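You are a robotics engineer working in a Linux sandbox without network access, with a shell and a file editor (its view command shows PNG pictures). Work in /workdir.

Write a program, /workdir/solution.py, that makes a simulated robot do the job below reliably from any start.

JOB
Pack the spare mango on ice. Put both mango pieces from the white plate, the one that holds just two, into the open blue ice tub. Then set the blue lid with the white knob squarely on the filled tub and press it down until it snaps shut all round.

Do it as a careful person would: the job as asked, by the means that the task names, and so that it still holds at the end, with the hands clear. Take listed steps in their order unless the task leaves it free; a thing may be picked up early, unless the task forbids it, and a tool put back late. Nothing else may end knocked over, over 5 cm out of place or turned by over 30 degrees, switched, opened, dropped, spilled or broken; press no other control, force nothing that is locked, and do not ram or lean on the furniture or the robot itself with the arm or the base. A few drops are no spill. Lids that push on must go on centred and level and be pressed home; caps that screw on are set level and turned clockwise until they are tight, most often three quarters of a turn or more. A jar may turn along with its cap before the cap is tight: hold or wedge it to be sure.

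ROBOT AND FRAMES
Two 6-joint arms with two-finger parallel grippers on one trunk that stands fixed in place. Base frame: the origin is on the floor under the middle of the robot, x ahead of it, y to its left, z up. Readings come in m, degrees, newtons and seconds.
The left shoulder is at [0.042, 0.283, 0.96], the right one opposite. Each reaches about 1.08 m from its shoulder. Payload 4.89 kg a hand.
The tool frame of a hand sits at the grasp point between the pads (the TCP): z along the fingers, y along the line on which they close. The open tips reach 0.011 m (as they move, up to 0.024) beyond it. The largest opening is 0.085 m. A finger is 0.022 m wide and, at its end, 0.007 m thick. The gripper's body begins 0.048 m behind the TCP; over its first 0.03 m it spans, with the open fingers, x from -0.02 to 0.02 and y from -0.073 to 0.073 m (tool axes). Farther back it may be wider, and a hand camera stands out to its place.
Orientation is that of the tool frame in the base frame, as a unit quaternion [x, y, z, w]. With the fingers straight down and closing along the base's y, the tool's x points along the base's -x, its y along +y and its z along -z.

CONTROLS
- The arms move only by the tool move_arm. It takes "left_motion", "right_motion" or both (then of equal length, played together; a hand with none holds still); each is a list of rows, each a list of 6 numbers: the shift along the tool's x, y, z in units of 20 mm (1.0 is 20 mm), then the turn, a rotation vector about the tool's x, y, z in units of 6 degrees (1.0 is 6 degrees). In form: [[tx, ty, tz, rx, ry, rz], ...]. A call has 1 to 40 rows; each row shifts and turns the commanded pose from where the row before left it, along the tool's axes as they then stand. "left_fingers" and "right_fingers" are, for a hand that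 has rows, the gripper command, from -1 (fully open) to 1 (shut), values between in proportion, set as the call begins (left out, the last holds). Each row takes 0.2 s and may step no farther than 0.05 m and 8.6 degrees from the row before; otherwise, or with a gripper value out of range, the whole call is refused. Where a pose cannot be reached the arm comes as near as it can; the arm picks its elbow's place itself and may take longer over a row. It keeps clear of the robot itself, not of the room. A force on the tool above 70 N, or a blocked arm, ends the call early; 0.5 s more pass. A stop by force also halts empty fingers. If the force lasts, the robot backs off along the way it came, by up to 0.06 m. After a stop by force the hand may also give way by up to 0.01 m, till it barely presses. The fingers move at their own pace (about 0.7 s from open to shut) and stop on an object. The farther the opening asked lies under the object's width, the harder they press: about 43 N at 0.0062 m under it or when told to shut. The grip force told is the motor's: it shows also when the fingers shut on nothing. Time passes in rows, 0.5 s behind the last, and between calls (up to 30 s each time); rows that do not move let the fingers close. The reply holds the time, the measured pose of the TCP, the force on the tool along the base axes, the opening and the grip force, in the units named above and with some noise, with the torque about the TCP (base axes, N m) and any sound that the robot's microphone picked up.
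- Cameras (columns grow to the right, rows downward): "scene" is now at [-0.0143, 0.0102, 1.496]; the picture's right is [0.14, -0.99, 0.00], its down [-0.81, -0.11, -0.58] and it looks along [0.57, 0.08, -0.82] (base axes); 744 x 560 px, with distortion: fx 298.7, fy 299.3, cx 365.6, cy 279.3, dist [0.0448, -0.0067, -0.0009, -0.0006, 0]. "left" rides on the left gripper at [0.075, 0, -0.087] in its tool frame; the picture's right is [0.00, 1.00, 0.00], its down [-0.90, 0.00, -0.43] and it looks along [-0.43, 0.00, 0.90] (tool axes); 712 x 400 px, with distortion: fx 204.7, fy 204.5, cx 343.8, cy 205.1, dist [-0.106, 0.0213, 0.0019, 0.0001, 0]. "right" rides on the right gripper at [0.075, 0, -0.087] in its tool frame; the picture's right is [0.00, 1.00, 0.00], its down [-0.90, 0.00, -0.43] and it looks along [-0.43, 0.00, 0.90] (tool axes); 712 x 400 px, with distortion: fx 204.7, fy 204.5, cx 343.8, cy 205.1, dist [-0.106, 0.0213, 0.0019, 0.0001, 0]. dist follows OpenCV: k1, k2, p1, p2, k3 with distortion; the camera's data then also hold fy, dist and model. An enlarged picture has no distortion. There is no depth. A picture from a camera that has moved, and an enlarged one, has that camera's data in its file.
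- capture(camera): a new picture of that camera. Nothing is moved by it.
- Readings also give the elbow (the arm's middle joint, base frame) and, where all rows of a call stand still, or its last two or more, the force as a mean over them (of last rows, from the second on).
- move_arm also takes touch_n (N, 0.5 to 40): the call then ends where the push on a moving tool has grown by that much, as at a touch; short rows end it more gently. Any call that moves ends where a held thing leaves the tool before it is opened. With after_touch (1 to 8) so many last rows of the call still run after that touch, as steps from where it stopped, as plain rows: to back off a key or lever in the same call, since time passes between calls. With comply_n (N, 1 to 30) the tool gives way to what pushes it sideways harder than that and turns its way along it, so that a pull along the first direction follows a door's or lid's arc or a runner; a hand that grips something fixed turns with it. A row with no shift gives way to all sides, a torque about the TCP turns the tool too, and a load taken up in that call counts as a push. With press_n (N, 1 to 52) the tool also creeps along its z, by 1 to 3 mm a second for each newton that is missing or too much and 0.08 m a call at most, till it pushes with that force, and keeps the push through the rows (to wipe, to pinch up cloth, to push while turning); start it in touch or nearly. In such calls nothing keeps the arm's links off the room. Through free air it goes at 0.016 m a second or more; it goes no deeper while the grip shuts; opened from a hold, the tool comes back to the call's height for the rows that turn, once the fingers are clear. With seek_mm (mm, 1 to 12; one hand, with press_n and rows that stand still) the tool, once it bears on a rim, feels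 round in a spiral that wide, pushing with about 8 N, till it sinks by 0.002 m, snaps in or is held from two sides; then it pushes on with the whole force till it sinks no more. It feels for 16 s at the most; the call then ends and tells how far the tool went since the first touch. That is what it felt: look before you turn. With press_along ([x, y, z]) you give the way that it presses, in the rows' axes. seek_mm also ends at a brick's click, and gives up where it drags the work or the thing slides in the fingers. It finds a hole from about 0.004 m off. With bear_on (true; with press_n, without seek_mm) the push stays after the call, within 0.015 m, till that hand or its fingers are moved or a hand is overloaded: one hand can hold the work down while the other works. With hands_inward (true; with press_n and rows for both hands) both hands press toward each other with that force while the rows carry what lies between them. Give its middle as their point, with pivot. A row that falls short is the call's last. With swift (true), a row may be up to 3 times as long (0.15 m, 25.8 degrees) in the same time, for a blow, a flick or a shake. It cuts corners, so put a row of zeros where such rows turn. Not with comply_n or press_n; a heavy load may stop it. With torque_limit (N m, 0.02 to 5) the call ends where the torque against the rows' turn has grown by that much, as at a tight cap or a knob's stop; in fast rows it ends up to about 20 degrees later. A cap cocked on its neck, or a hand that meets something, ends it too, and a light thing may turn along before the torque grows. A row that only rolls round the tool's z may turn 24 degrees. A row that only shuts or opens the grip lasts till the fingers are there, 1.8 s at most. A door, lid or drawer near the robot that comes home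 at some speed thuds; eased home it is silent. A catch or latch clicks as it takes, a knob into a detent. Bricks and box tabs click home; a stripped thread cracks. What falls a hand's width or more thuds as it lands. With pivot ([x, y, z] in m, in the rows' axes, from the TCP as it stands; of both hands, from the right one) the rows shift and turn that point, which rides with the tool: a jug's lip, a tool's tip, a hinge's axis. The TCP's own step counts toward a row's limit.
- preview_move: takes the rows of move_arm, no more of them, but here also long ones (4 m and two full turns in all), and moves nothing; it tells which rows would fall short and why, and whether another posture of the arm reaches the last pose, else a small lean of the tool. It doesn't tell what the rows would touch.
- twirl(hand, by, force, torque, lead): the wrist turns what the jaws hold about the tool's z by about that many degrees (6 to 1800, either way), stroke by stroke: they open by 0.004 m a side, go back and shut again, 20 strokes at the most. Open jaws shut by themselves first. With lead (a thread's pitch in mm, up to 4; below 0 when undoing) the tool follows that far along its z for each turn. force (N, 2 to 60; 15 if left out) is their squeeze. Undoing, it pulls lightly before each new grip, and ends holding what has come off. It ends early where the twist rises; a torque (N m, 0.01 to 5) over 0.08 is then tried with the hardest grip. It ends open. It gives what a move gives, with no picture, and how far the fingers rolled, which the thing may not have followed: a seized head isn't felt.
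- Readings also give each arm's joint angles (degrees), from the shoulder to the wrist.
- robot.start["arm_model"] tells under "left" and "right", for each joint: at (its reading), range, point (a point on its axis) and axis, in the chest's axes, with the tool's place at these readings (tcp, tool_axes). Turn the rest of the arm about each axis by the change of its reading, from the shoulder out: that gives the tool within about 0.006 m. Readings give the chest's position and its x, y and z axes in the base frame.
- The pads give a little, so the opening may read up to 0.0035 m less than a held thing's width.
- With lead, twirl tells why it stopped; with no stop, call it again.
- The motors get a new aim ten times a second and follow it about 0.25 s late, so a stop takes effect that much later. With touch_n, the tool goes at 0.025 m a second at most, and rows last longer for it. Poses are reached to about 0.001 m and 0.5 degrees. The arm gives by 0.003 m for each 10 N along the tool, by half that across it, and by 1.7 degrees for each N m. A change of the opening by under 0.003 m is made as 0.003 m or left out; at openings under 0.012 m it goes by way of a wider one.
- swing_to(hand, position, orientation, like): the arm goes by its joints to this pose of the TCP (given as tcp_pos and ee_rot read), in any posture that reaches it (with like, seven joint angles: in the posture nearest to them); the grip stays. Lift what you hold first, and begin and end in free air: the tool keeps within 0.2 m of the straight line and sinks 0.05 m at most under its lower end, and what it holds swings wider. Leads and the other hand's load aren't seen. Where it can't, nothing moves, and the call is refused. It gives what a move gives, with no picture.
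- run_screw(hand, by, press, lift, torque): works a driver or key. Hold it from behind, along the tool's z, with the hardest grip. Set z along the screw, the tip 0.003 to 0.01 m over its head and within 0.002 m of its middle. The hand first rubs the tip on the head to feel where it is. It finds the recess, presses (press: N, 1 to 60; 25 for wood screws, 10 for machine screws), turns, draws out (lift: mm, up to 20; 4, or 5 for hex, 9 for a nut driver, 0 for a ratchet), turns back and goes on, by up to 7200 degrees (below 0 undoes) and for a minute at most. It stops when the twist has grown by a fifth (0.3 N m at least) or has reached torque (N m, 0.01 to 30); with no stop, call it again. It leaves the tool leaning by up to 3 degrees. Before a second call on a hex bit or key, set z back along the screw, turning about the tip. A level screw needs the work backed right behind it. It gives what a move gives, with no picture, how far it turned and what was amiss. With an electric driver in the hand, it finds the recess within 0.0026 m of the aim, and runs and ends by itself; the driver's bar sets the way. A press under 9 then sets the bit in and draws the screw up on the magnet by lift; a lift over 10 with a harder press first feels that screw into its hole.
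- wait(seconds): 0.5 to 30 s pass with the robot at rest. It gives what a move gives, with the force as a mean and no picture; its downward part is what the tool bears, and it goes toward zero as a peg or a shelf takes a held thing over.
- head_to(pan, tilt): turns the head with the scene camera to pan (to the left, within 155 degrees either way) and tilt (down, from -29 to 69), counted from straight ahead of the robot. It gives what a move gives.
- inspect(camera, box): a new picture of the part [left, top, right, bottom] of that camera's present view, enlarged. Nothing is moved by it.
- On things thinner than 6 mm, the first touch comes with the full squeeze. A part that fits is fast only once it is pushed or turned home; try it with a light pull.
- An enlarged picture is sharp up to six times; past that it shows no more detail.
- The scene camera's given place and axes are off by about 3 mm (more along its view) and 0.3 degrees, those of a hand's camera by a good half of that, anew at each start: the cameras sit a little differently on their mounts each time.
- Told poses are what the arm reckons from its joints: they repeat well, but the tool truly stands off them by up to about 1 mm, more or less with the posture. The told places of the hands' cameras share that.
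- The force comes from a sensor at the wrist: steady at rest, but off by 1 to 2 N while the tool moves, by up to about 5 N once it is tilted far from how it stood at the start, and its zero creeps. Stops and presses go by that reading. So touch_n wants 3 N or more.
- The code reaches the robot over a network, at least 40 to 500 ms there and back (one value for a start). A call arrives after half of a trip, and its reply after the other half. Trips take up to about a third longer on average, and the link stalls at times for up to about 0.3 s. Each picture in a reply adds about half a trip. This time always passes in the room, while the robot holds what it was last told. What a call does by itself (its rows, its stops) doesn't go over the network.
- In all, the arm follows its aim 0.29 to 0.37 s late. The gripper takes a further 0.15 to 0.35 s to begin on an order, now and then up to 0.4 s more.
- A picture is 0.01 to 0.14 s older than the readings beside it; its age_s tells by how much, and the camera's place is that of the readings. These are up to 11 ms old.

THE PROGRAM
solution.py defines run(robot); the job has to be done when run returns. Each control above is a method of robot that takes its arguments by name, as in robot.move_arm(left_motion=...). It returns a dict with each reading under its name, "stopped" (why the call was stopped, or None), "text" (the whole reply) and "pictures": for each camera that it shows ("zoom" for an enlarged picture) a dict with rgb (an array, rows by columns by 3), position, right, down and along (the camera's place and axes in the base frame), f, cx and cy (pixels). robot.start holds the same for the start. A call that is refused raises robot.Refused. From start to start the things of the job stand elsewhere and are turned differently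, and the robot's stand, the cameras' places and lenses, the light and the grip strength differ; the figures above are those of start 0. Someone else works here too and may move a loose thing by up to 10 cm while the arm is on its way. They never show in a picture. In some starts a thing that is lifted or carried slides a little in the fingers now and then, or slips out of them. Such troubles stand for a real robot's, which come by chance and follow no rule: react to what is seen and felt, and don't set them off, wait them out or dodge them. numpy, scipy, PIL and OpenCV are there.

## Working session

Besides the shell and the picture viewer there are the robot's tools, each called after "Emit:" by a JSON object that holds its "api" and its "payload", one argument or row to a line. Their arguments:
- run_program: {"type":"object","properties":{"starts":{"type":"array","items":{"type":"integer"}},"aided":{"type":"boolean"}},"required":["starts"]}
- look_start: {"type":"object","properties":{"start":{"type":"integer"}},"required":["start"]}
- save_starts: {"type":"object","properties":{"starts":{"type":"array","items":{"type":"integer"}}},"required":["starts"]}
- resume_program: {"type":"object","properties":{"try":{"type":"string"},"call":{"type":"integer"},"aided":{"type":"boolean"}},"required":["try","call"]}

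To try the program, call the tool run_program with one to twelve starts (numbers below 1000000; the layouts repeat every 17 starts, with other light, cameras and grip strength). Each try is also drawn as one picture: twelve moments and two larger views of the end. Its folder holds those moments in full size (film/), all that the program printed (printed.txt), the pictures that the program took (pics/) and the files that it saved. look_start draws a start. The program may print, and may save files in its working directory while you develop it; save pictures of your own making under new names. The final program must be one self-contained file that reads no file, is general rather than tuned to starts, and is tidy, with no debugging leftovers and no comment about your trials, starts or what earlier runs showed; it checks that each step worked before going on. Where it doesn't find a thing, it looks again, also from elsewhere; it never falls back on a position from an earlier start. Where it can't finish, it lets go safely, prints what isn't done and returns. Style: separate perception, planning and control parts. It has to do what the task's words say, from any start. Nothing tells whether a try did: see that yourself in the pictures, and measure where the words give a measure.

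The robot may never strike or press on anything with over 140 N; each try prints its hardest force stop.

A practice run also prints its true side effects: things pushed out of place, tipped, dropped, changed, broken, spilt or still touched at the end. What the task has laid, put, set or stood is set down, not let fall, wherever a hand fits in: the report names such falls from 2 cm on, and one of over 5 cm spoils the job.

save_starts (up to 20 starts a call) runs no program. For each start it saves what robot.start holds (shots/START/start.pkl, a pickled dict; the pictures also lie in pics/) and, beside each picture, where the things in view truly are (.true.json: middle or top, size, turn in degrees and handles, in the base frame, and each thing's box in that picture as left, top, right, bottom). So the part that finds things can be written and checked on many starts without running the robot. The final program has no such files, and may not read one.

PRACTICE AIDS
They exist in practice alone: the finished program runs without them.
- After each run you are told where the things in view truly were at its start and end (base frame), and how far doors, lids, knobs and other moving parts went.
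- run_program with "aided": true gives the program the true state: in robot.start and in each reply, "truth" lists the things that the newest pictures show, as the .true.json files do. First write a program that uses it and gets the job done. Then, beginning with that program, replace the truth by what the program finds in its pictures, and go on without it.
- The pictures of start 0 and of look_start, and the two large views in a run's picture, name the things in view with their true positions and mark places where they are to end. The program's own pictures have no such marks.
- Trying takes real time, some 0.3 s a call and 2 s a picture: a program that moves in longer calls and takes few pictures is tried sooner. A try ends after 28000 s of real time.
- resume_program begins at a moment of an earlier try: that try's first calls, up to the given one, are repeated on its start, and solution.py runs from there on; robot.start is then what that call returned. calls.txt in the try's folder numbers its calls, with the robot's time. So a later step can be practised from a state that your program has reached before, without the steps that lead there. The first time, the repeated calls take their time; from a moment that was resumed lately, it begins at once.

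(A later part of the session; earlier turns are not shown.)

```bash
cd /workdir; sed -n 1,520p solution.py
```

```text
"""Pack two mango pieces in the ice tub, then put its lid on and press it till it snaps.

Perception turns pictures into places, planning turns places into hand poses, and control
moves the arms and checks every step. Metres, degrees and newtons; base frame throughout.
"""
from dataclasses import dataclass, field

import cv2
import numpy as np
from scipy import ndimage
from scipy.spatial.transform import Rotation

UP = np.array([0.0, 0.0, 1.0])

# The things' own measures. A profile lists (radius, height above the thing's foot).
TUB_WALL = [(0.0630, 0.000), (0.0650, 0.003), (0.0720, 0.0735), (0.0690, 0.076)]
TUB_RADIUS, TUB_INSIDE, TUB_HEIGHT = 0.072, 0.058, 0.076
ICE_HEIGHT = 0.031
LID_DISC = [(0.0730, 0.0045), (0.0735, 0.0060), (0.0730, 0.0090), (0.045, 0.0150)]
LID_KNOB = [(0.0080, 0.019), (0.0148, 0.0345), (0.0143, 0.0395), (0.0120, 0.042)]
LID_RADIUS, LID_HEIGHT, LID_PLUG = 0.073, 0.042, 0.004
PLATE_RADIUS, PLATE_HEIGHT, PLATE_FLOOR = 0.100, 0.020, 0.006
PIECE_AREA, PIECE_HEIGHT = 0.00088, 0.022
STRAY = 0.30    # how far a piece may turn up from where it last lay

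# Where a worktop within the arms' reach can be.
REACH_X, REACH_Y, WORKTOP_RANGE = (0.25, 1.00), (-0.75, 0.75), (0.66, 1.04)


# ======================================================================================
# Perception
# ======================================================================================

class View:
    """One picture with its camera model and white-balanced colour maps."""

    def __init__(self, picture, camera):
        self.camera = camera
        self.position = np.asarray(picture["position"], float)
        self.axes = np.array([picture["right"], picture["down"], picture["along"]], float)
        self.focal = np.array([picture["f"], picture.get("fy", picture["f"])], float)
        self.centre = np.array([picture["cx"], picture["cy"]], float)
        self.dist = np.asarray(picture.get("dist", np.zeros(5)), float)
        rgb = np.asarray(picture["rgb"], np.float32)
        self.size = np.array(rgb.shape[1::-1])
        red, green, blue = cv2.split(cv2.GaussianBlur(rgb / self._white(rgb), (0, 0), 0.7))
        self.light = (red + green + blue) / 3
        self.tint = (blue - red) / (blue + red + 0.1)
        green_share = (green - np.minimum(red, blue)) / (np.abs(blue - red) + 0.02)
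        self.blue = np.clip((self.tint - 0.06) / 0.16, 0, 1) * (green_share > 0.3)
        self.yellow = (self.tint < -0.24) & (green_share > 0.5) & (green < 1.05 * red) & (red > 0.25)

    @staticmethod
    def _white(rgb):
        """The colour of the picture's bright, nearly grey parts."""
        pixels = rgb[::4, ::4].reshape(-1, 3)
        high, low = pixels.max(1), pixels.min(1)
        grey = pixels[(high - low < 0.25 * high) & (high > 40) & (high < 252)]
        if len(grey) < 50:
            return np.full(3, max(float(high.mean()), 1.0), np.float32)
        return np.median(grey[grey.sum(1) >= np.median(grey.sum(1))], axis=0)

    def pinhole(self, points):
        """Undistorted picture coordinates of points, and their depths."""
        local = (np.asarray(points, float) - self.position) @ self.axes.T
        return local[..., :2] / np.maximum(local[..., 2:], 1e-3), local[..., 2]

    def _distort(self, flat):
        k1, k2, p1, p2, k3 = self.dist
        x, y = flat[..., 0], flat[..., 1]
        r2 = np.minimum(x * x + y * y, 5.0)
        gain = 1 + r2 * (k1 + r2 * (k2 + r2 * k3))
        return np.stack([x * gain + 2 * p1 * x * y + p2 * (r2 + 2 * x * x),
                         y * gain + 2 * p2 * x * y + p1 * (r2 + 2 * y * y)], -1)

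    def project(self, points):
        flat, depth = self.pinhole(points)
        pixels = self._distort(np.clip(flat, -4, 4)) * self.focal + self.centre
        return np.where(depth[..., None] > 0.01, pixels, -1e4)

    def rays(self, pixels):
        seen = (np.asarray(pixels, float) - self.centre) / self.focal
        flat = seen.copy()
        for _ in range(12):
            flat += seen - self._distort(flat)
        return flat @ self.axes[:2] + self.axes[2]

    def on_plane(self, pixels, z):
        """Where the pixels' rays meet the level plane at height z."""
        rays = self.rays(pixels)
        return self.position + rays * (z - self.position[2]) / np.minimum(rays[..., 2:], -1e-3)

    def shows(self, points, margin=0):
        pixels = self.project(points)
        return np.all((pixels >= margin) & (pixels <= self.size - 1 - margin), axis=-1)

    def read(self, channel, pixels):
        pixels = np.asarray(pixels, np.float32)
        rows = pixels.reshape(-1, pixels.shape[-2], 2)
        values = cv2.remap(channel.astype(np.float32), rows[..., 0], rows[..., 1], cv2.INTER_LINEAR)
        return values.reshape(pixels.shape[:-1])

    def box_round(self, points):
        """A box of the picture's own shape that holds the points with some room to spare."""
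        pixels = self.project(points)
        low, high = pixels.min(0), pixels.max(0)
        half = np.clip(0.62 * np.max((high - low) / self.size), 1 / 12, 0.49) * self.size
        middle = np.clip((low + high) / 2, half, self.size - half)
        return [int(v) for v in (*np.ceil(middle - half), *np.floor(middle + half))]


def circle(radius, count=72):
    angles = np.linspace(0, 2 * np.pi, count, endpoint=False)
    return radius * np.stack([np.cos(angles), np.sin(angles), np.zeros(count)], -1)


def level_distance(a, b):
    return float(np.hypot(a[0] - b[0], a[1] - b[1]))


def lean_to(axis):
    """The least rotation that takes the vertical to this axis."""
    hinge = np.cross(UP, axis)
    sine = np.linalg.norm(hinge)
    return Rotation.from_rotvec(hinge * np.arctan2(sine, axis[2]) / max(sine, 1e-9))


@dataclass
class Round:
    """The tub or the lid: the middle of its foot, and its axis."""
    foot: np.ndarray
    axis: np.ndarray = field(default_factory=UP.copy)

    @property
    def tilt(self):
        return float(np.degrees(np.arccos(np.clip(self.axis[2], -1, 1))))

    def at(self, height):
        return self.foot + height * self.axis

    def points(self, profile):
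        return self.foot + lean_to(self.axis).apply(np.vstack([circle(r) + z * UP for r, z in profile]))


def silhouette(view, points, count):
    """Evenly spaced points of a convex solid's outline, and their outward normals in the picture."""
    flat = view.pinhole(points)[0]
    hull = cv2.convexHull((flat * 1000).astype(np.float32), returnPoints=False)[:, 0]
    hull = np.append(hull, hull[0])
    length = np.append(0, np.cumsum(np.linalg.norm(np.diff(flat[hull], axis=0), axis=1)))
    marks = np.linspace(0, length[-1], count, endpoint=False)
    outline = np.stack([np.interp(marks, length, points[hull, k]) for k in range(3)], -1)
    pixels = view.project(outline)
    along = np.roll(pixels, -1, 0) - np.roll(pixels, 1, 0)
    normals = along[:, ::-1] * [1, -1] / (np.linalg.norm(along, axis=1, keepdims=True) + 1e-9)
    return outline, normals * np.sign(np.sum(normals * (pixels - pixels.mean(0))))


def blue_edges(view, pixels, normals, reach, blue_inside):
    """How far along each normal blue meets something bright that is not blue, and if it does."""
    steps = np.arange(-reach - 8, reach + 3.01, 0.5)
    way = normals if blue_inside else -normals
    line = pixels[:, None] + steps[:, None] * way[:, None]
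    tint, light = view.read(view.tint, line), view.read(view.light, line)
    inner, outer = np.roll(tint, 5, 1), np.roll(tint, -5, 1)
    deep = np.roll(ndimage.maximum_filter1d(tint, 12, axis=1), 10, 1)    # the blue fades near an outline
    edge = (deep > 0.13) & (inner - outer > 0.05) & (outer < 0.6 * inner) & (np.roll(light, -5, 1) > 0.2)
    edge &= np.all((line > 3) & (line < view.size - 4), -1) & (np.abs(steps) <= reach)
    fall = (np.roll(tint, 2, 1) - np.roll(tint, -2, 1)) * edge
    best = np.argmax(fall * (1 - 0.3 * np.abs(steps) / reach), 1)
    near = np.abs(steps - steps[best, None]) <= 2
    weight = np.maximum(np.roll(tint, 1, 1) - np.roll(tint, -1, 1), 0) ** 2 * near
    offset = (weight * steps).sum(1) / (weight.sum(1) + 1e-12)
    return offset * (1 if blue_inside else -1), fall.max(1) > 0


def fit_round(view, parts, guess, free_height=True, free_tilt=False):
    """Shift (and tilt) a solid of revolution till its outline lies on the picture's edges.

    parts: (profile, blue inside, number of outline points). Returns the fitted Round and the
    share of each part's outline that lies on an edge.
    """
    thing = Round(guess.foot.copy(), guess.axis.copy())
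    stiffness = np.diag([1e-3, 1e-3, 1e-3 if free_height else 1e7] + [2e-3 if free_tilt else 1e7] * 2)
    shares = [0.0] * len(parts)
    for reach in (0.012, 0.008, 0.005, 0.003, 0.002, 0.002):
        depth = float(view.pinhole(thing.at(0.03))[1])
        if depth < 0.05 or not view.shows(thing.at(0.03), margin=-100):
            return thing, [0.0] * len(parts)
        pixel = depth / view.focal[0]
        span = max(reach / pixel, 2.5)
        slopes, gaps, shares = [], [], []
        for profile, blue_inside, count in parts:
            outline, normals = silhouette(view, thing.points(profile), count)
            pixels = view.project(outline)
            offset, found = blue_edges(view, pixels, normals, span, blue_inside)
            moves = [*np.eye(3), *(np.cross(a, outline - thing.foot) for a in np.eye(3)[:2])]
            slope = [np.sum((view.project(outline + 1e-4 * m) - pixels) * normals, 1) for m in moves]
            slopes.append(np.array(slope).T[found] * pixel / 1e-4)
            gaps.append(offset[found] * pixel)
            shares.append(float(np.mean(found & (np.abs(offset) * pixel < max(0.0012, 0.8 * pixel)))))
        slopes, gaps = np.vstack(slopes), np.concatenate(gaps)
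        if len(gaps) < 12:
            return thing, [0.0] * len(parts)
        step, scale = np.zeros(5), max(span * pixel / 6, 0.4 * pixel)
        for _ in range(6):
            weighted = slopes.T / (1 + ((gaps - slopes @ step) / scale) ** 2)
            step = np.linalg.solve(weighted @ slopes + stiffness, weighted @ gaps)
        thing = Round(thing.foot + step[:3], Rotation.from_rotvec([*step[3:], 0]).apply(thing.axis))
    return thing, shares


def share_of(view, channel, points):
    """The mean of a colour map over those of the points that are in the picture."""
    points = points[view.shows(points)]
    return float(view.read(channel, view.project(points)).mean()) if len(points) else 0.0


def fit_tub(view, guess, covered=False):
    """The tub near the guess, or None. Under the lid only its sides and foot show."""
    tub, (share,) = fit_round(view, [(TUB_WALL, True, 140)], Round(guess.foot), free_height=not covered)
    if covered:
        return tub if share >= 0.25 else None
    hollow = share_of(view, view.blue, circle(0.045) + tub.at(TUB_HEIGHT)) < 0.3
    return tub if share >= 0.4 and hollow else None


def fit_lid(view, guess):
    """The lid near the guess, knob up, or None."""
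    parts = [(LID_DISC, True, 120), (LID_KNOB, False, 40)]
    for _ in range(2):
        guess, (disc, knob) = fit_round(view, parts, guess, free_tilt=True)
    return guess if disc >= 0.45 and knob >= 0.3 else None


def best_of(candidates, count):
    """The best few things from (score, thing) pairs."""
    return [thing for _, thing in sorted(candidates, key=lambda pair: -pair[0])[:count]]


def scan(view, kind, foot_z):
    """Candidates (score, Round) for the "tub" or the "lid" standing at that height."""
    cell = 0.004
    xs, ys = np.arange(*REACH_X, cell), np.arange(*REACH_Y, cell)
    top_z = foot_z + (TUB_HEIGHT - 0.002 if kind == "tub" else 0.009)
    grid = np.stack([*np.meshgrid(xs, ys, indexing="ij"), np.full((len(xs), len(ys)), top_z)], -1)
    blue = view.read(view.blue, view.project(grid))
    a, b = np.mgrid[-24:25, -24:25] * cell
    radius = np.hypot(a, b)

    def mean(low, high, where=True):
        kernel = ((radius >= low) & (radius <= high) & where).astype(np.float32)
        return cv2.filter2D(blue, -1, kernel / kernel.sum(), borderType=cv2.BORDER_CONSTANT)

    halves = (a > 0, a < 0, b > 0, b < 0)
    if kind == "tub":
        score = np.min([mean(0.063, 0.071, h) for h in halves], 0) - 1.5 * mean(0, 0.054)
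    else:
        score = np.min([mean(0.03, 0.069, h) for h in halves], 0) - mean(0.077, 0.09)
    peaks = np.argwhere((score == ndimage.maximum_filter(score, 15)) & (score > 0.1))
    return [(float(score[i, j]), Round(np.array([xs[i], ys[j], foot_z]))) for i, j in peaks]


def find_tub(view, worktop, last=None):
    """The open tub, where it last was or anywhere else on the worktop, or None."""
    for guess in ([last] if last else []) + best_of(scan(view, "tub", worktop), 3):
        tub = fit_tub(view, guess)
        if tub is not None and abs(tub.foot[2] - worktop) < 0.04:
            return tub
    return None


def scan_leaning(view, tub):
    """Candidates (score, Round) for a lid that leans against the tub."""
    for outward in circle(1.0, 36):
        for tilt in np.radians([33, 40, 48, 57, 68]):
            downhill = outward * np.cos(tilt) - UP * np.sin(tilt)
            rim = tub.at(TUB_HEIGHT) + TUB_RADIUS * outward
            lid = Round(rim + downhill * (TUB_HEIGHT / np.sin(tilt) - LID_RADIUS),
                        outward * np.sin(tilt) + UP * np.cos(tilt))
            disc = share_of(view, view.blue, lid.points([(0.04, 0.015), (0.062, 0.011)]))
            yield disc - share_of(view, view.blue, lid.points([(0.085, 0.005)])), lid


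def find_lid(view, worktop, tub):
    """The lid, on the worktop, on the tub or leaning against it, or None."""
    level = [c for z in np.linspace(0, TUB_HEIGHT, 4) for c in scan(view, "lid", worktop + z)]
    for candidates in (level, scan_leaning(view, tub)):
        for guess in best_of(candidates, 5):
            lid = fit_lid(view, guess)
            if lid is not None and -0.03 < lid.foot[2] - worktop < TUB_HEIGHT + 0.04:
                return lid
    return None


def find_worktop(view):
    """The height at which the open tub and the lid best show their known sizes, or None."""
    heights = np.arange(*WORKTOP_RANGE, 0.025)
    scores = [sum(max([s for s, _ in scan(view, kind, z)], default=0) for kind in ("tub", "lid"))
              for z in heights]
    for k in np.argsort(scores)[::-1][:3]:
        tub = find_tub(view, heights[k])
        if tub is not None:
            return float(tub.foot[2])
    return None


@dataclass
class Piece:
    """A mango piece: its middle, its outline on the level plane through it, and its area."""
    centre: np.ndarray
    outline: np.ndarray
    area: float


def yellow_blobs(view):
    """Pixel outlines of the mango-coloured patches."""
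    mask = cv2.morphologyEx(view.yellow.astype(np.uint8), cv2.MORPH_CLOSE, np.ones((3, 3), np.uint8))
    contours = cv2.findContours(mask, cv2.RETR_EXTERNAL, cv2.CHAIN_APPROX_NONE)[0]
    return [c[:, 0].astype(float) for c in contours if cv2.contourArea(c) >= 12]


def as_piece(view, outline):
    """A Piece from an outline on a level plane; its area is as if seen from straight above."""
    moments = cv2.moments((outline[:, :2] * 1000).astype(np.float32))
    if moments["m00"] < 1:
        return Piece(outline.mean(0), outline, 0.0)
    centre = np.array([moments["m10"] / moments["m00"] / 1000, moments["m01"] / moments["m00"] / 1000,
                       outline[0, 2]])
    slant = level_distance(centre, view.position) / abs(view.position[2] - centre[2])
    return Piece(centre, outline, moments["m00"] * 1e-6 / np.hypot(1, 0.7 * slant))


def split_pair(outline):
    """Cut the outline of two touching pieces at its waist."""
    count = len(outline)
    marks = np.arange(0, count, max(count // 60, 1))
    cuts = [(i, j) for i in marks for j in marks if 0.38 * count < j - i < 0.62 * count]
    i, j = min(cuts, key=lambda cut: np.linalg.norm(outline[cut[0]] - outline[cut[1]]))
    return outline[i:j + 1], np.vstack([outline[j:], outline[:i + 1]])


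def find_pieces(view, support_z):
    """All patches of a mango piece's colour and size that lie on a support at that height."""
    pieces = []
    for blob in yellow_blobs(view):
        if np.any(blob < 1) or np.any(blob > view.size - 2):
            continue
        piece = as_piece(view, view.on_plane(blob, support_z + PIECE_HEIGHT / 2))
        if 1.5 * PIECE_AREA < piece.area < 2.5 * PIECE_AREA:
            pieces += [as_piece(view, half) for half in split_pair(piece.outline)]
        elif 0.35 * PIECE_AREA < piece.area <= 1.5 * PIECE_AREA:
            pieces.append(piece)
    return [p for p in pieces if REACH_X[0] < p.centre[0] < REACH_X[1] and abs(p.centre[1]) < REACH_Y[1]]


def find_plate(view, near, worktop):
    """The best place for a plate's rim round a point: (middle, contrast along most of the rim)."""
    shifts = np.mgrid[-0.06:0.0601:0.003, -0.06:0.0601:0.003].reshape(2, -1).T
    middles = np.column_stack([near[:2] + shifts, np.full(len(shifts), worktop + PLATE_HEIGHT)])
    rings = [view.read(view.light, view.project(middles[:, None] + circle(PLATE_RADIUS + d, 48)))
             for d in (-0.005, -0.001, 0.003)]
    contrast = np.percentile(np.ptp(rings, axis=0), 35, axis=1)
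    return middles[np.argmax(contrast)], float(contrast.max())


def find_plated_pair(view, worktop):
    """The pieces on the white plate that holds just two, or None."""
    pieces = find_pieces(view, worktop + PLATE_FLOOR)
    choices = []
    for k, first in enumerate(pieces):
        for second in pieces[k + 1:]:
            if level_distance(first.centre, second.centre) > 1.6 * PLATE_RADIUS:
                continue
            plate, contrast = find_plate(view, (first.centre + second.centre) / 2, worktop)
            held = [p for p in pieces if level_distance(p.centre, plate) < PLATE_RADIUS]
            face = view.project(np.vstack([plate + circle(r) for r in (0.03, 0.05, 0.07, 0.09)]))
            tint, light = view.read(view.tint, face), view.read(view.light, face)
            white = np.mean((np.abs(tint) < 0.15) & (light > 0.55))
            if len(held) == 2 and white > 0.75 and contrast > 0.02:
                choices.append((white + contrast, held))
    return best_of(choices, 1)[0] if choices else None


@dataclass
class Layout:
    """Where the job's things were last seen."""
    worktop: float
    tub: Round
    lid: Round
    loose: list      # the plate's pieces that are not in the tub yet
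    foreign: list    # other mango pieces, which are to be left alone


def read_layout(view):
    """All the job's things from one picture, or None."""
    worktop = find_worktop(view)
    tub = worktop and find_tub(view, worktop)
    lid = tub and find_lid(view, worktop, tub)
    pair = lid and find_plated_pair(view, worktop)
    if not pair:
        return None
    foreign = [piece for piece in find_pieces(view, worktop + PLATE_FLOOR)
               if all(level_distance(piece.centre, ours.centre) > 0.01 for ours in pair)]
    return Layout(worktop, tub, lid, pair, foreign)


def find_loose_pieces(view, layout):
    """The plate's pieces outside the tub, wherever they have been moved or dropped."""
    def apart(piece, others):
        return min((level_distance(piece.centre, other.centre) for other in others), default=np.inf)

    return [piece for piece in find_pieces(view, layout.worktop + PLATE_FLOOR)
            if level_distance(piece.centre, layout.tub.foot) > TUB_RADIUS
            and apart(piece, layout.loose) < min(apart(piece, layout.foreign), STRAY)]


def find_packed_pieces(view, tub):
    """The pieces that lie in the tub."""
    return [piece for piece in find_pieces(view, tub.foot[2] + ICE_HEIGHT)
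            if level_distance(piece.centre, tub.foot) < TUB_INSIDE]


def find_ice(view, tub):
    """The middles of the ice cubes, which look bluer than the tub's floor round them."""
    offsets = np.stack([*np.mgrid[-60:61, -60:61], np.zeros((121, 121))], -1) * 0.001
    grid = tub.at(ICE_HEIGHT - 0.004) + offsets
    pixels = view.project(grid)
    bare = (np.linalg.norm(offsets, axis=-1) < TUB_INSIDE - 0.01) \
        & ~ndimage.binary_dilation(view.read(view.yellow, pixels) > 0.1, iterations=5)
    tint = view.read(view.tint, pixels) * bare
    near, wide = (ndimage.gaussian_filter(tint, mm) / (ndimage.gaussian_filter(1.0 * bare, mm) + 1e-3)
                  for mm in (3, 12))
    contrast = ndimage.gaussian_filter((near - wide) * bare, 5)
    return grid[(contrast == ndimage.maximum_filter(contrast, 21)) & (contrast > 0.2 * contrast.max())]


def yellow_across_jaws(view, position, turn, width):
    """How much of the best line from pad to pad is mango-coloured, from 0 to 1."""
    across = np.linspace(-0.4, 0.4, 15) * width
    lines = [np.array([[x, y, z] for y in across])
             for x in (-0.008, 0, 0.008) for z in (-0.005, 0.005, 0.015, 0.025)]
    return max(share_of(view, view.yellow, position + turn.apply(line)) for line in lines)


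# ======================================================================================
# Planning
# ======================================================================================

PAD_HALF, FINGER_THICK, FULL_OPENING = 0.011, 0.012, 0.085
SHIFT_UNIT, TURN_UNIT = 0.02, 6.0
ROW_TURN, MAX_ROWS = 7.0, 36

TIP_LEAD = 0.021                  # how far the fingertips reach beyond the TCP
PIECE_HANG = TIP_LEAD + 0.006     # from the TCP down to a held piece's underside
KNOB_GRIP = 0.045                 # from the TCP down to the held lid's foot

# Heights of the TCP above the worktop. What is carried clears the tub's rim even if it sags.
PARK_HEIGHT, LOOK_HEIGHT = 0.33, 0.19
PIECE_CARRY = TUB_HEIGHT + PIECE_HANG + 0.018
LID_CARRY = TUB_HEIGHT + KNOB_GRIP + 0.026


def above(point, z):
    return np.array([point[0], point[1], z])


def hand_turn(yaw=0.0, axis=UP):
    """Fingers pointing down the axis. At yaw 0 they close along y, the camera toward the robot."""
    return lean_to(axis) * Rotation.from_euler("z", yaw, degrees=True) * Rotation.from_quat([0, 1, 0, 0])


def plan_rows(start, start_turn, goal, goal_turn, step):
    """Rows of move_arm for a straight line with an even turn."""
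    swing = (start_turn.inv() * goal_turn).as_rotvec(degrees=True)
    count = max(np.linalg.norm(goal - start) / step, np.linalg.norm(swing) / ROW_TURN)
    count = int(np.clip(np.ceil(count), 1, MAX_ROWS))
    rows = []
    for k in range(count):
        turn = start_turn * Rotation.from_rotvec(swing * k / count, degrees=True)
        row = np.concatenate([turn.inv().apply(goal - start) / SHIFT_UNIT, swing / TURN_UNIT]) / count
        rows.append(row.tolist())
    return rows


def side_for(point, tub):
    """The arm that serves a point: the one on its side of the tub."""
    return "left" if point[1] > tub.foot[1] else "right"


def park_place(side, z):
    return np.array([0.40, 0.45 if side == "left" else -0.45, z])


def jaw_frame(points, middle, yaw):
    """Level coordinates of points about a hand: along its pads, and across its jaws."""
    return Rotation.from_euler("z", -yaw, degrees=True).apply(np.asarray(points) - middle)[:, :2]


def room_round(points, half_sizes):
    """The least distance of jaw-frame points from a centred box; below zero if one is inside."""
    beyond = np.abs(points) - half_sizes
    return float(np.min(np.linalg.norm(np.maximum(beyond, 0), axis=1) + np.minimum(beyond.max(1), 0)))


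@dataclass
class Grasp:
    point: np.ndarray
    yaw: float
    width: float
    opening: float


def plan_grasp(piece, neighbours, tub, yaw_now):
    """Jaws across the piece where it is narrowest, with the fingers clear of what is near."""
    choices = []
    for yaw in range(-110, 111, 2):
        local = jaw_frame(piece.outline, piece.centre, yaw)
        under_pads = local[np.abs(local[:, 0]) <= PAD_HALF, 1]
        width = float(np.ptp(under_pads))
```

```bash
cd /workdir; sed -n 520,1040p solution.py
```

```text
        width = float(np.ptp(under_pads))
        along, across = hand_turn(yaw).apply([[-1, 0, 0], [0, 1, 0]])
        point = piece.centre + across * (under_pads.min() + under_pads.max()) / 2
        for play, bother in ((0.020, 0.0), (0.012, 0.002)):
            half = (width + play) / 2
            rooms = [room_round(jaw_frame([tub.foot], point, yaw), [0.02, half + 0.04]) - TUB_RADIUS]
            rooms += [room_round(jaw_frame(other.outline, point, yaw), [PAD_HALF, half + FINGER_THICK])
                      for other in neighbours]
            faces_away = along[:2] @ (tub.foot - point)[:2] < 0
            cost = width + bother + 0.0006 * faces_away + 2e-6 * abs(yaw - yaw_now)
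            if min(rooms) > 0.003 and width + play < FULL_OPENING:
                choices.append((cost, Grasp(point, yaw, width, width + play)))
    return min(choices, key=lambda choice: choice[0])[1] if choices else None


def plan_spot(tub, packed, ice):
    """Where to lay a piece, as an offset from the tub's middle, and the hand's yaw there.

    The piece points at the middle, with its outer half on a cube and clear of the other piece.
    """
    choices = []
    for radius in (0.026, 0.031):
        for angle in range(0, 360, 4):
            outward = np.array([np.cos(np.radians(angle)), np.sin(np.radians(angle)), 0])
            spot, yaw = tub.foot + radius * outward, (angle + 90) % 180 - 90
            room = 0.002
            for piece in packed:
                local = jaw_frame(piece.outline, spot, yaw)
                room = min(room, room_round(local, [0.018, 0.012]),
                           room_round(local, [PAD_HALF, 0.02 + FINGER_THICK]))
            off_ice = min((level_distance(cube, spot + 0.01 * outward) for cube in ice), default=0)
            cost = radius - 3 * room + 0.5 * off_ice + 4e-5 * abs(yaw) + 0.002 * outward[0]
            choices.append((cost, radius * outward, yaw))
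    return min(choices, key=lambda choice: choice[0])[1:]


def plan_lid_pose(position, turn, lid, foot):
    """The hand's pose that brings the lid it holds, level, to that place."""
    levelling = lean_to(lid.axis if lid.tilt > 1.0 else UP).inv()
    return foot + levelling.apply(position - lid.foot), levelling * turn


def is_seated(lid, tub):
    """Whether the lid lies on the tub centred and level, its plug inside the rim."""
    sits = abs(lid.foot[2] - tub.foot[2] - (TUB_HEIGHT - LID_PLUG)) < 0.02
    return sits and lid.tilt < 1.8 and level_distance(lid.foot, tub.foot) < 0.005


# ======================================================================================
# Control
# ======================================================================================

TRIES = 6
FAST, GENTLE, CREEP = 0.035, 0.015, 0.002     # m a row
TOUCH = 4.0                                   # N
STILL = [[0.0] * 6]
HEAD_POSES = [(0, 50), (25, 50), (-25, 50), (0, 35), (0, 66)]


class Unfinished(Exception):
    """The job cannot go on; the message says why."""


class Arm:
    """One arm with its gripper, and its latest readings."""

    def __init__(self, robot, side):
        self.robot, self.side = robot, side
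        self.sounds = []
        self.taken_from = None    # the hand's pose where it picked up what it may still hold
        self._note(robot.start)

    def _note(self, reply):
        self.position = np.array(reply[f"{self.side}_tcp_pos"], float)
        self.turn = Rotation.from_quat(reply[f"{self.side}_ee_rot"])
        self.opening = reply[f"{self.side}_grip_width"]
        self.grip = reply[f"{self.side}_grip_force"]
        self.stopped = reply.get("stopped")
        if reply.get("heard"):
            self.sounds.append(str(reply["heard"]))

    def _play(self, rows, opening=None, **options):
        options[f"{self.side}_motion"] = rows
        if opening is not None:
            options[f"{self.side}_fingers"] = float(np.clip(1 - 2 * opening / FULL_OPENING, -1, 1))
        self._note(self.robot.move_arm(**options))

    @property
    def yaw(self):
        back = self.turn.apply([-1, 0, 0])
        return float(np.degrees(np.arctan2(back[1], back[0])))

    def move(self, position, turn=None, step=FAST, opening=None, within=0.0015, **options):
        """Go straight to a pose. Returns False if a touch or a slip ended the move early."""
        turn = self.turn if turn is None else turn
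        for _ in range(5):
            self._play(plan_rows(self.position, self.turn, position, turn, step), opening, **options)
            if self.stopped:
                return False
            off = np.linalg.norm(position - self.position)
            if off < within and (self.turn.inv() * turn).magnitude() < np.radians(1.5):
                return True
            opening = None
        if off > 0.005:
            raise Unfinished(f"the {self.side} arm does not reach {np.round(position, 2)}")
        return True

    def hop(self, position, turn, z):
        """Go across at height z and, without a halt, a short way down to a pose."""
        corner = above(position, z)
        self._play(plan_rows(self.position, self.turn, corner, turn, GENTLE)
                   + plan_rows(corner, turn, position, turn, GENTLE))

    def rise(self, z, step=FAST):
        return self.position[2] > z - 0.01 or self.move(above(self.position, z), step=step, within=0.01)

    def travel(self, position, turn, opening=None):
        """Go up first, then across to a pose in free air."""
        for _ in range(2):
            if self.rise(position[2]) and self.move(position, turn, opening=opening, within=0.005):
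                return
        raise Unfinished(f"the {self.side} arm was stopped: {self.stopped}")

    def feel_down(self, z):
        """Creep straight down, to z at most. Returns whether something was touched."""
        return not self.move(above(self.position, z), step=CREEP, touch_n=TOUCH)

    def set_opening(self, opening):
        self._play(STILL, opening)

    def pinch(self, width):
        """Close on a soft thing by small steps till the pads just bear on it, also when it hangs.

        The jaws make no change under 3 mm, so each step starts from a wider opening.
        """
        rest, asked, step = self.position, width + 0.003, 0.0005
        for _ in range(40):
            self.set_opening(asked)
            if self.grip > 0.3:
                step = 0.00025
            if self.stopped or self.grip > 2.2 or self.opening - asked > 0.0011:
                asked += 0.0004
            elif self.grip >= 0.8:
                self.move(rest + 0.008 * UP, step=0.004)
                if self.grip >= 0.6:
                    return True
                self.move(rest, step=0.004)
                asked -= step
            elif asked > width - 0.006:
                asked -= step
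            else:
                break
            self.set_opening(asked + 0.004)
        return False

    def press(self, force):
        """Press along the fingers with that force; returns the TCP's height under it."""
        self._play(STILL * 3, press_n=force)
        return self.position[2]

    def let_go(self):
        self.set_opening(self.opening + 0.008)
        self.taken_from = None


class Job:
    """The steps of the job, each checked before the next begins."""

    def __init__(self, robot):
        self.robot = robot
        self.arms = {side: Arm(robot, side) for side in ("left", "right")}
        self.layout = None

    # ---- Looking

    def look(self, camera):
        return View(self.robot.capture(camera=camera)["pictures"][camera], camera)

    def zoom(self, view, points):
        reply = self.robot.inspect(camera=view.camera, box=view.box_round(points))
        return View(reply["pictures"]["zoom"], view.camera)

    def other_views(self):
        """The scene as it is, then with the hands aside and the head turned, then from the hands."""
        yield self.look("scene")
        free = [arm for arm in self.arms.values() if arm.taken_from is None]
        for arm in free:
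            self.park(arm)
        for pan, tilt in HEAD_POSES:
            self.robot.head_to(pan=pan, tilt=tilt)
            yield self.look("scene")
        self.robot.head_to(pan=HEAD_POSES[0][0], tilt=HEAD_POSES[0][1])
        for arm in free:
            home = arm.position
            for share in (0.7, 0.2):
                arm.travel(home * [1.25, share, 1], hand_turn())
                yield self.look(arm.side)
            self.park(arm)

    def search(self, name, find):
        """Look from one place after another till find(view) gives something."""
        for view in self.other_views():
            found = find(view)
            if found:
                return found
        raise Unfinished(f"{name} could not be found")

    def survey(self):
        first = View(self.robot.start["pictures"]["scene"], "scene")
        self.layout = read_layout(first) or self.search("the plate, the tub or the lid", read_layout)

    def look_down_on(self, arm, name, thing, find):
        """Bring the hand over the tub or the lid, following it if it has moved. Returns it and the view."""
        for _ in range(TRIES):
            arm.travel(above(thing.foot, self.layout.worktop + LOOK_HEIGHT), hand_turn(), FULL_OPENING)
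            view = self.look(arm.side)
            thing = find(view) or self.search(name, find)
            if level_distance(thing.foot, arm.position) < 0.02:
                return thing, view
        raise Unfinished(f"{name} does not stay in view")

    def measure_tub(self, view, tub):
        """The tub from an enlarged picture, and that picture."""
        close = self.zoom(view, tub.points(TUB_WALL))
        return fit_tub(close, tub), close

    def measure_lid(self, view, lid):
        return fit_lid(self.zoom(view, lid.points(LID_DISC + LID_KNOB)), lid)

    def tub_in(self, view):
        return find_tub(view, self.layout.worktop, self.layout.tub)

    def lid_in(self, view):
        return find_lid(view, self.layout.worktop, self.layout.tub)

    def loose_in(self, view):
        return find_loose_pieces(view, self.layout)

    # ---- Arms

    def park(self, arm):
        z = self.layout.worktop + PARK_HEIGHT if self.layout else arm.position[2]
        arm.travel(park_place(arm.side, z), hand_turn(), FULL_OPENING)

    def take_arm(self, point):
        """The arm for a thing at that point, with the other one out of its way."""
        side = side_for(point, self.layout.tub)
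        self.park(self.arms["right" if side == "left" else "left"])
        return self.arms[side]

    def withdraw(self):
        """Set down whatever is still held where it was taken, and take both hands away."""
        for arm in self.arms.values():
            if arm.taken_from is not None:
                position, turn = arm.taken_from
                carry_z = max(position[2], self.layout.worktop + LID_CARRY)
                arm.travel(above(position, carry_z), turn)
                arm.feel_down(position[2] - 0.005)
                arm.let_go()
        if self.layout:
            for arm in sorted(self.arms.values(), key=lambda arm: arm.position[2]):
                self.park(arm)

    # ---- The mango pieces

    def pack_pieces(self):
        arm = self.take_arm(self.layout.loose[0].centre)
        for _ in range(2 * TRIES):
            packed, ice = self.look_into_tub(arm)
            if len(packed) >= 2:
                return
            if self.pick_piece(arm):
                self.place_piece(arm, *plan_spot(self.layout.tub, packed, ice))
        raise Unfinished("the pieces would not stay in the fingers")

    def look_into_tub(self, arm):
        """Measure the tub, and with it the worktop's height; returns the pieces and the ice in it."""
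        for _ in range(TRIES):
            self.layout.tub, view = self.look_down_on(arm, "the open tub", self.layout.tub, self.tub_in)
            tub, close = self.measure_tub(view, self.layout.tub)
            if tub is not None:
                self.layout.tub, self.layout.worktop = tub, tub.foot[2]
                self.layout.loose = self.loose_in(view) or self.layout.loose
                return find_packed_pieces(close, tub), find_ice(close, tub)
        raise Unfinished("the inside of the tub could not be seen")

    def aim_at_piece(self, arm):
        """Bring the hand over the loose piece nearest to the tub; returns the grasp for it."""
        layout = self.layout

        def nearest(pieces, point):
            return min(pieces, key=lambda piece: level_distance(piece.centre, point))

        point, yaw = nearest(layout.loose, layout.tub.foot).centre, 0.0
        for _ in range(TRIES):
            arm.travel(above(point, layout.worktop + LOOK_HEIGHT), hand_turn(yaw))
            view = self.look(arm.side)
            layout.loose = self.loose_in(view) or self.search("a mango piece", self.loose_in)
            piece = nearest(layout.loose, point)
            neighbours = [other for other in layout.loose if other is not piece]
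            aimed = level_distance(piece.centre, arm.position) < 0.015
            if aimed:
                close = self.loose_in(self.zoom(view, piece.centre + circle(0.035)))
                piece = nearest(close or [piece], piece.centre)
            grasp = plan_grasp(piece, neighbours, layout.tub, arm.yaw)
            if grasp is None:
                raise Unfinished("a mango piece lies where the fingers do not fit")
            if aimed and abs(grasp.yaw - arm.yaw) < 12:
                return grasp
            point, yaw = grasp.point, grasp.yaw
        raise Unfinished("the hand could not be aimed at a mango piece")

    def piece_in_jaws(self, arm, view, width):
        return yellow_across_jaws(view, arm.position, arm.turn, width) > 0.55

    def holds_piece(self, arm, view):
        """Whether the piece is still in the jaws; if it is not, they open."""
        if not self.piece_in_jaws(arm, view, arm.opening):
            arm.let_go()
        return arm.taken_from is not None

    def pick_piece(self, arm):
        """Take up one piece. Returns whether the hand holds it."""
        last_touch = np.inf
        for _ in range(TRIES):
            grasp = self.aim_at_piece(arm)
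            touch_z = self.layout.worktop + PLATE_FLOOR + TIP_LEAD
            arm.move(above(grasp.point, touch_z + PIECE_HEIGHT + 0.012), hand_turn(grasp.yaw),
                     opening=grasp.opening)
            seen = self.loose_in(self.look(arm.side))
            if not any(level_distance(piece.centre, grasp.point) < 0.008 for piece in seen):
                continue
            arm.feel_down(touch_z - PLATE_FLOOR - 0.015)
            if arm.position[2] > touch_z + 0.012 and abs(arm.position[2] - last_touch) > 0.004:
                last_touch = arm.position[2]    # maybe on the piece itself: aim again
                continue
            arm.move(arm.position + (PIECE_HANG - TIP_LEAD) * UP)
            pose = arm.position, arm.turn
            if self.piece_in_jaws(arm, self.look(arm.side), grasp.width) and arm.pinch(grasp.width):
                arm.taken_from = pose
                return True
            arm.set_opening(grasp.opening)
        return False

    def place_piece(self, arm, offset, yaw):
        """Lay the held piece on the ice, at that offset from the tub's middle."""
        layout = self.layout
        carry_z = layout.worktop + PIECE_CARRY
        resting_z = min(arm.taken_from[0][2] - PLATE_FLOOR, layout.worktop + PIECE_HANG + 0.006)
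        for _ in range(TRIES):
            lifted = arm.rise(carry_z, GENTLE)
            if not self.holds_piece(arm, self.look(arm.side)):
                return
            if not lifted:
                continue
            arm.hop(above(layout.tub.foot + offset, resting_z + TUB_HEIGHT), hand_turn(yaw), carry_z)
            view = self.look(arm.side)
            if not self.holds_piece(arm, view):
                return
            layout.tub = self.tub_in(view) or self.search("the open tub", self.tub_in)
            if level_distance(layout.tub.foot + offset, arm.position) > 0.005:
                continue
            arm.feel_down(resting_z + ICE_HEIGHT - 0.002)
            if arm.position[2] < resting_z + ICE_HEIGHT + 0.025:
                arm.let_go()
                arm.rise(layout.worktop + LOOK_HEIGHT, GENTLE)
                return
        raise Unfinished("a mango piece could not be lowered into the tub")

    # ---- The lid

    def close_tub(self):
        arm = self.take_arm(self.layout.lid.foot)
        for _ in range(2 * TRIES):
            self.look_at_lid(arm)
            if self.lid_is_on():
                if not self.touch_knob(arm):
                    continue
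                snapped = self.press_lid(arm)
                self.look_at_lid(arm)
                if snapped and self.lid_is_on():
                    return
                if snapped:
                    raise Unfinished("the lid snapped, but does not look square on the tub")
            if self.pick_lid(arm):
                self.place_lid(arm)
        raise Unfinished("the lid did not snap shut")

    def look_at_lid(self, arm):
        lid, view = self.look_down_on(arm, "the lid", self.layout.lid, self.lid_in)
        self.layout.lid = self.measure_lid(view, lid) or lid

    def lid_is_on(self):
        """Whether the lid sits squarely on the tub, as seen from the side by the scene camera."""
        layout = self.layout
        expected = Round(above(layout.lid.foot, layout.worktop))
        if not is_seated(layout.lid, expected):
            return False
        both = np.vstack([expected.points(TUB_WALL), layout.lid.points(LID_KNOB)])
        close = self.zoom(self.look("scene"), both)
        lid = fit_lid(close, layout.lid)
        tub = lid and fit_tub(close, Round(lid.at(LID_PLUG - TUB_HEIGHT)), covered=True)
        if not tub:
            return level_distance(layout.lid.foot, layout.tub.foot) < 0.008
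        return is_seated(lid, tub)

    def reach_knob(self, arm, opening):
        """Bring the fingertips just over the knob. Returns whether the lid is still there."""
        lid = self.layout.lid
        arm.move(lid.at(LID_HEIGHT + TIP_LEAD + 0.015), hand_turn(axis=lid.axis if lid.tilt > 3 else UP),
                 opening=opening)
        now = fit_lid(self.look(arm.side), lid)
        return now is not None and level_distance(now.foot, lid.foot) < 0.004

    def holds_knob(self, arm):
        return abs(arm.opening - 2 * LID_KNOB[1][0]) < 0.006

    def pick_lid(self, arm):
        """Take the lid by its knob. Returns whether the hand holds it."""
        if not self.reach_knob(arm, 0.06):
            return False
        lid = self.layout.lid
        if not arm.move(lid.at(KNOB_GRIP), step=0.004, touch_n=TOUCH):
            if np.linalg.norm(arm.position - lid.at(KNOB_GRIP)) > 0.008:
                return False
            arm.move(arm.position + 0.008 * lid.axis)
        arm.set_opening(0.0)
        if not self.holds_knob(arm):
            arm.set_opening(0.06)
            return False
        arm.taken_from = arm.position, arm.turn
        return True

    def carry_lid(self, arm, position, turn):
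        """Move the held lid to a pose. Returns whether it is still held."""
        arm.move(position, turn, step=GENTLE)
        if arm.stopped:
            arm.set_opening(0.0)
        if not self.holds_knob(arm):
            self.layout.lid = Round(above(arm.position, self.layout.worktop))
            arm.let_go()
        return arm.taken_from is not None

    def held_lid(self, arm, view):
        guess = Round(arm.position + arm.turn.apply([0, 0, KNOB_GRIP]), arm.turn.apply([0, 0, -1]))
        return self.measure_lid(view, guess)

    def tub_from_head(self):
        """The tub as the scene camera sees it, or None."""
        view = self.look("scene")
        return fit_tub(self.zoom(view, self.layout.tub.points(TUB_WALL)), self.layout.tub, covered=True)

    def place_lid(self, arm):
        """Set the held lid on the tub, both measured by the hand's own camera."""
        layout = self.layout
        carry_z = layout.worktop + LID_CARRY
        beside = np.array([-0.02, 0.15 if arm.side == "left" else -0.15, 0])
        for _ in range(TRIES):
            if not (self.carry_lid(arm, above(arm.position, carry_z), arm.turn)
                    and self.carry_lid(arm, above(layout.tub.foot + beside, carry_z), hand_turn())):
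                return
            view = self.look(arm.side)
            layout.tub = self.tub_in(view) or self.search("the open tub", self.tub_in)
            if level_distance(layout.tub.foot + beside, arm.position) > 0.025:
                continue
            before = self.tub_from_head()
            tub, _ = self.measure_tub(view, layout.tub)
            if tub is None:
                continue
            layout.tub, seat = tub, tub.at(TUB_HEIGHT - LID_PLUG)
            if not self.carry_lid(arm, above(seat, carry_z), arm.turn):
                return
            lid = self.held_lid(arm, self.look(arm.side))
            after = self.tub_from_head()
            if lid is None or (before and not (after and level_distance(before.foot, after.foot) < 0.005)):
                continue
            position, turn = plan_lid_pose(arm.position, arm.turn, lid, seat)
            if not self.carry_lid(arm, position + 0.014 * UP, turn):
                return
            if arm.feel_down(position[2] - 0.005):
                layout.lid = Round(seat)
                arm.let_go()
                return
        raise Unfinished("the lid could not be set on the tub")

    def touch_knob(self, arm):
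        """Set the shut fingertips on the knob. Returns whether they bear on it."""
        knob_top = self.layout.lid.at(LID_HEIGHT)[2]
        return self.reach_knob(arm, 0.0) and arm.feel_down(knob_top + TIP_LEAD - 0.012)

    def press_lid(self, arm):
        """Press harder and harder till the lid is heard to snap or has sunk. Returns whether it did."""
        before = arm.press(8)
        for force in (20, 30, 40, 52):
            arm.press(force)
            if any("snap" in sound for sound in arm.sounds):
                return True
        return before - arm.press(8) > 0.0007


def run(robot):
    job = Job(robot)
    steps = [("finding the plate, the tub and the lid", job.survey),
             ("putting both mango pieces in the tub", job.pack_pieces),
             ("pressing the lid shut on the tub", job.close_tub)]
    try:
        while steps:
            steps[0][1]()
            steps.pop(0)
        print("Both mango pieces are in the tub and its lid is snapped shut.")
    except Exception as trouble:    # whatever went wrong, the hands still let go and withdraw
        print(f"Stopped: {trouble}. Not done: {'; '.join(name for name, _ in steps)}.")
    try:
        job.withdraw()
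    except (Unfinished, robot.Refused) as trouble:
        print(f"Not done: taking the hands away ({trouble}).")
```

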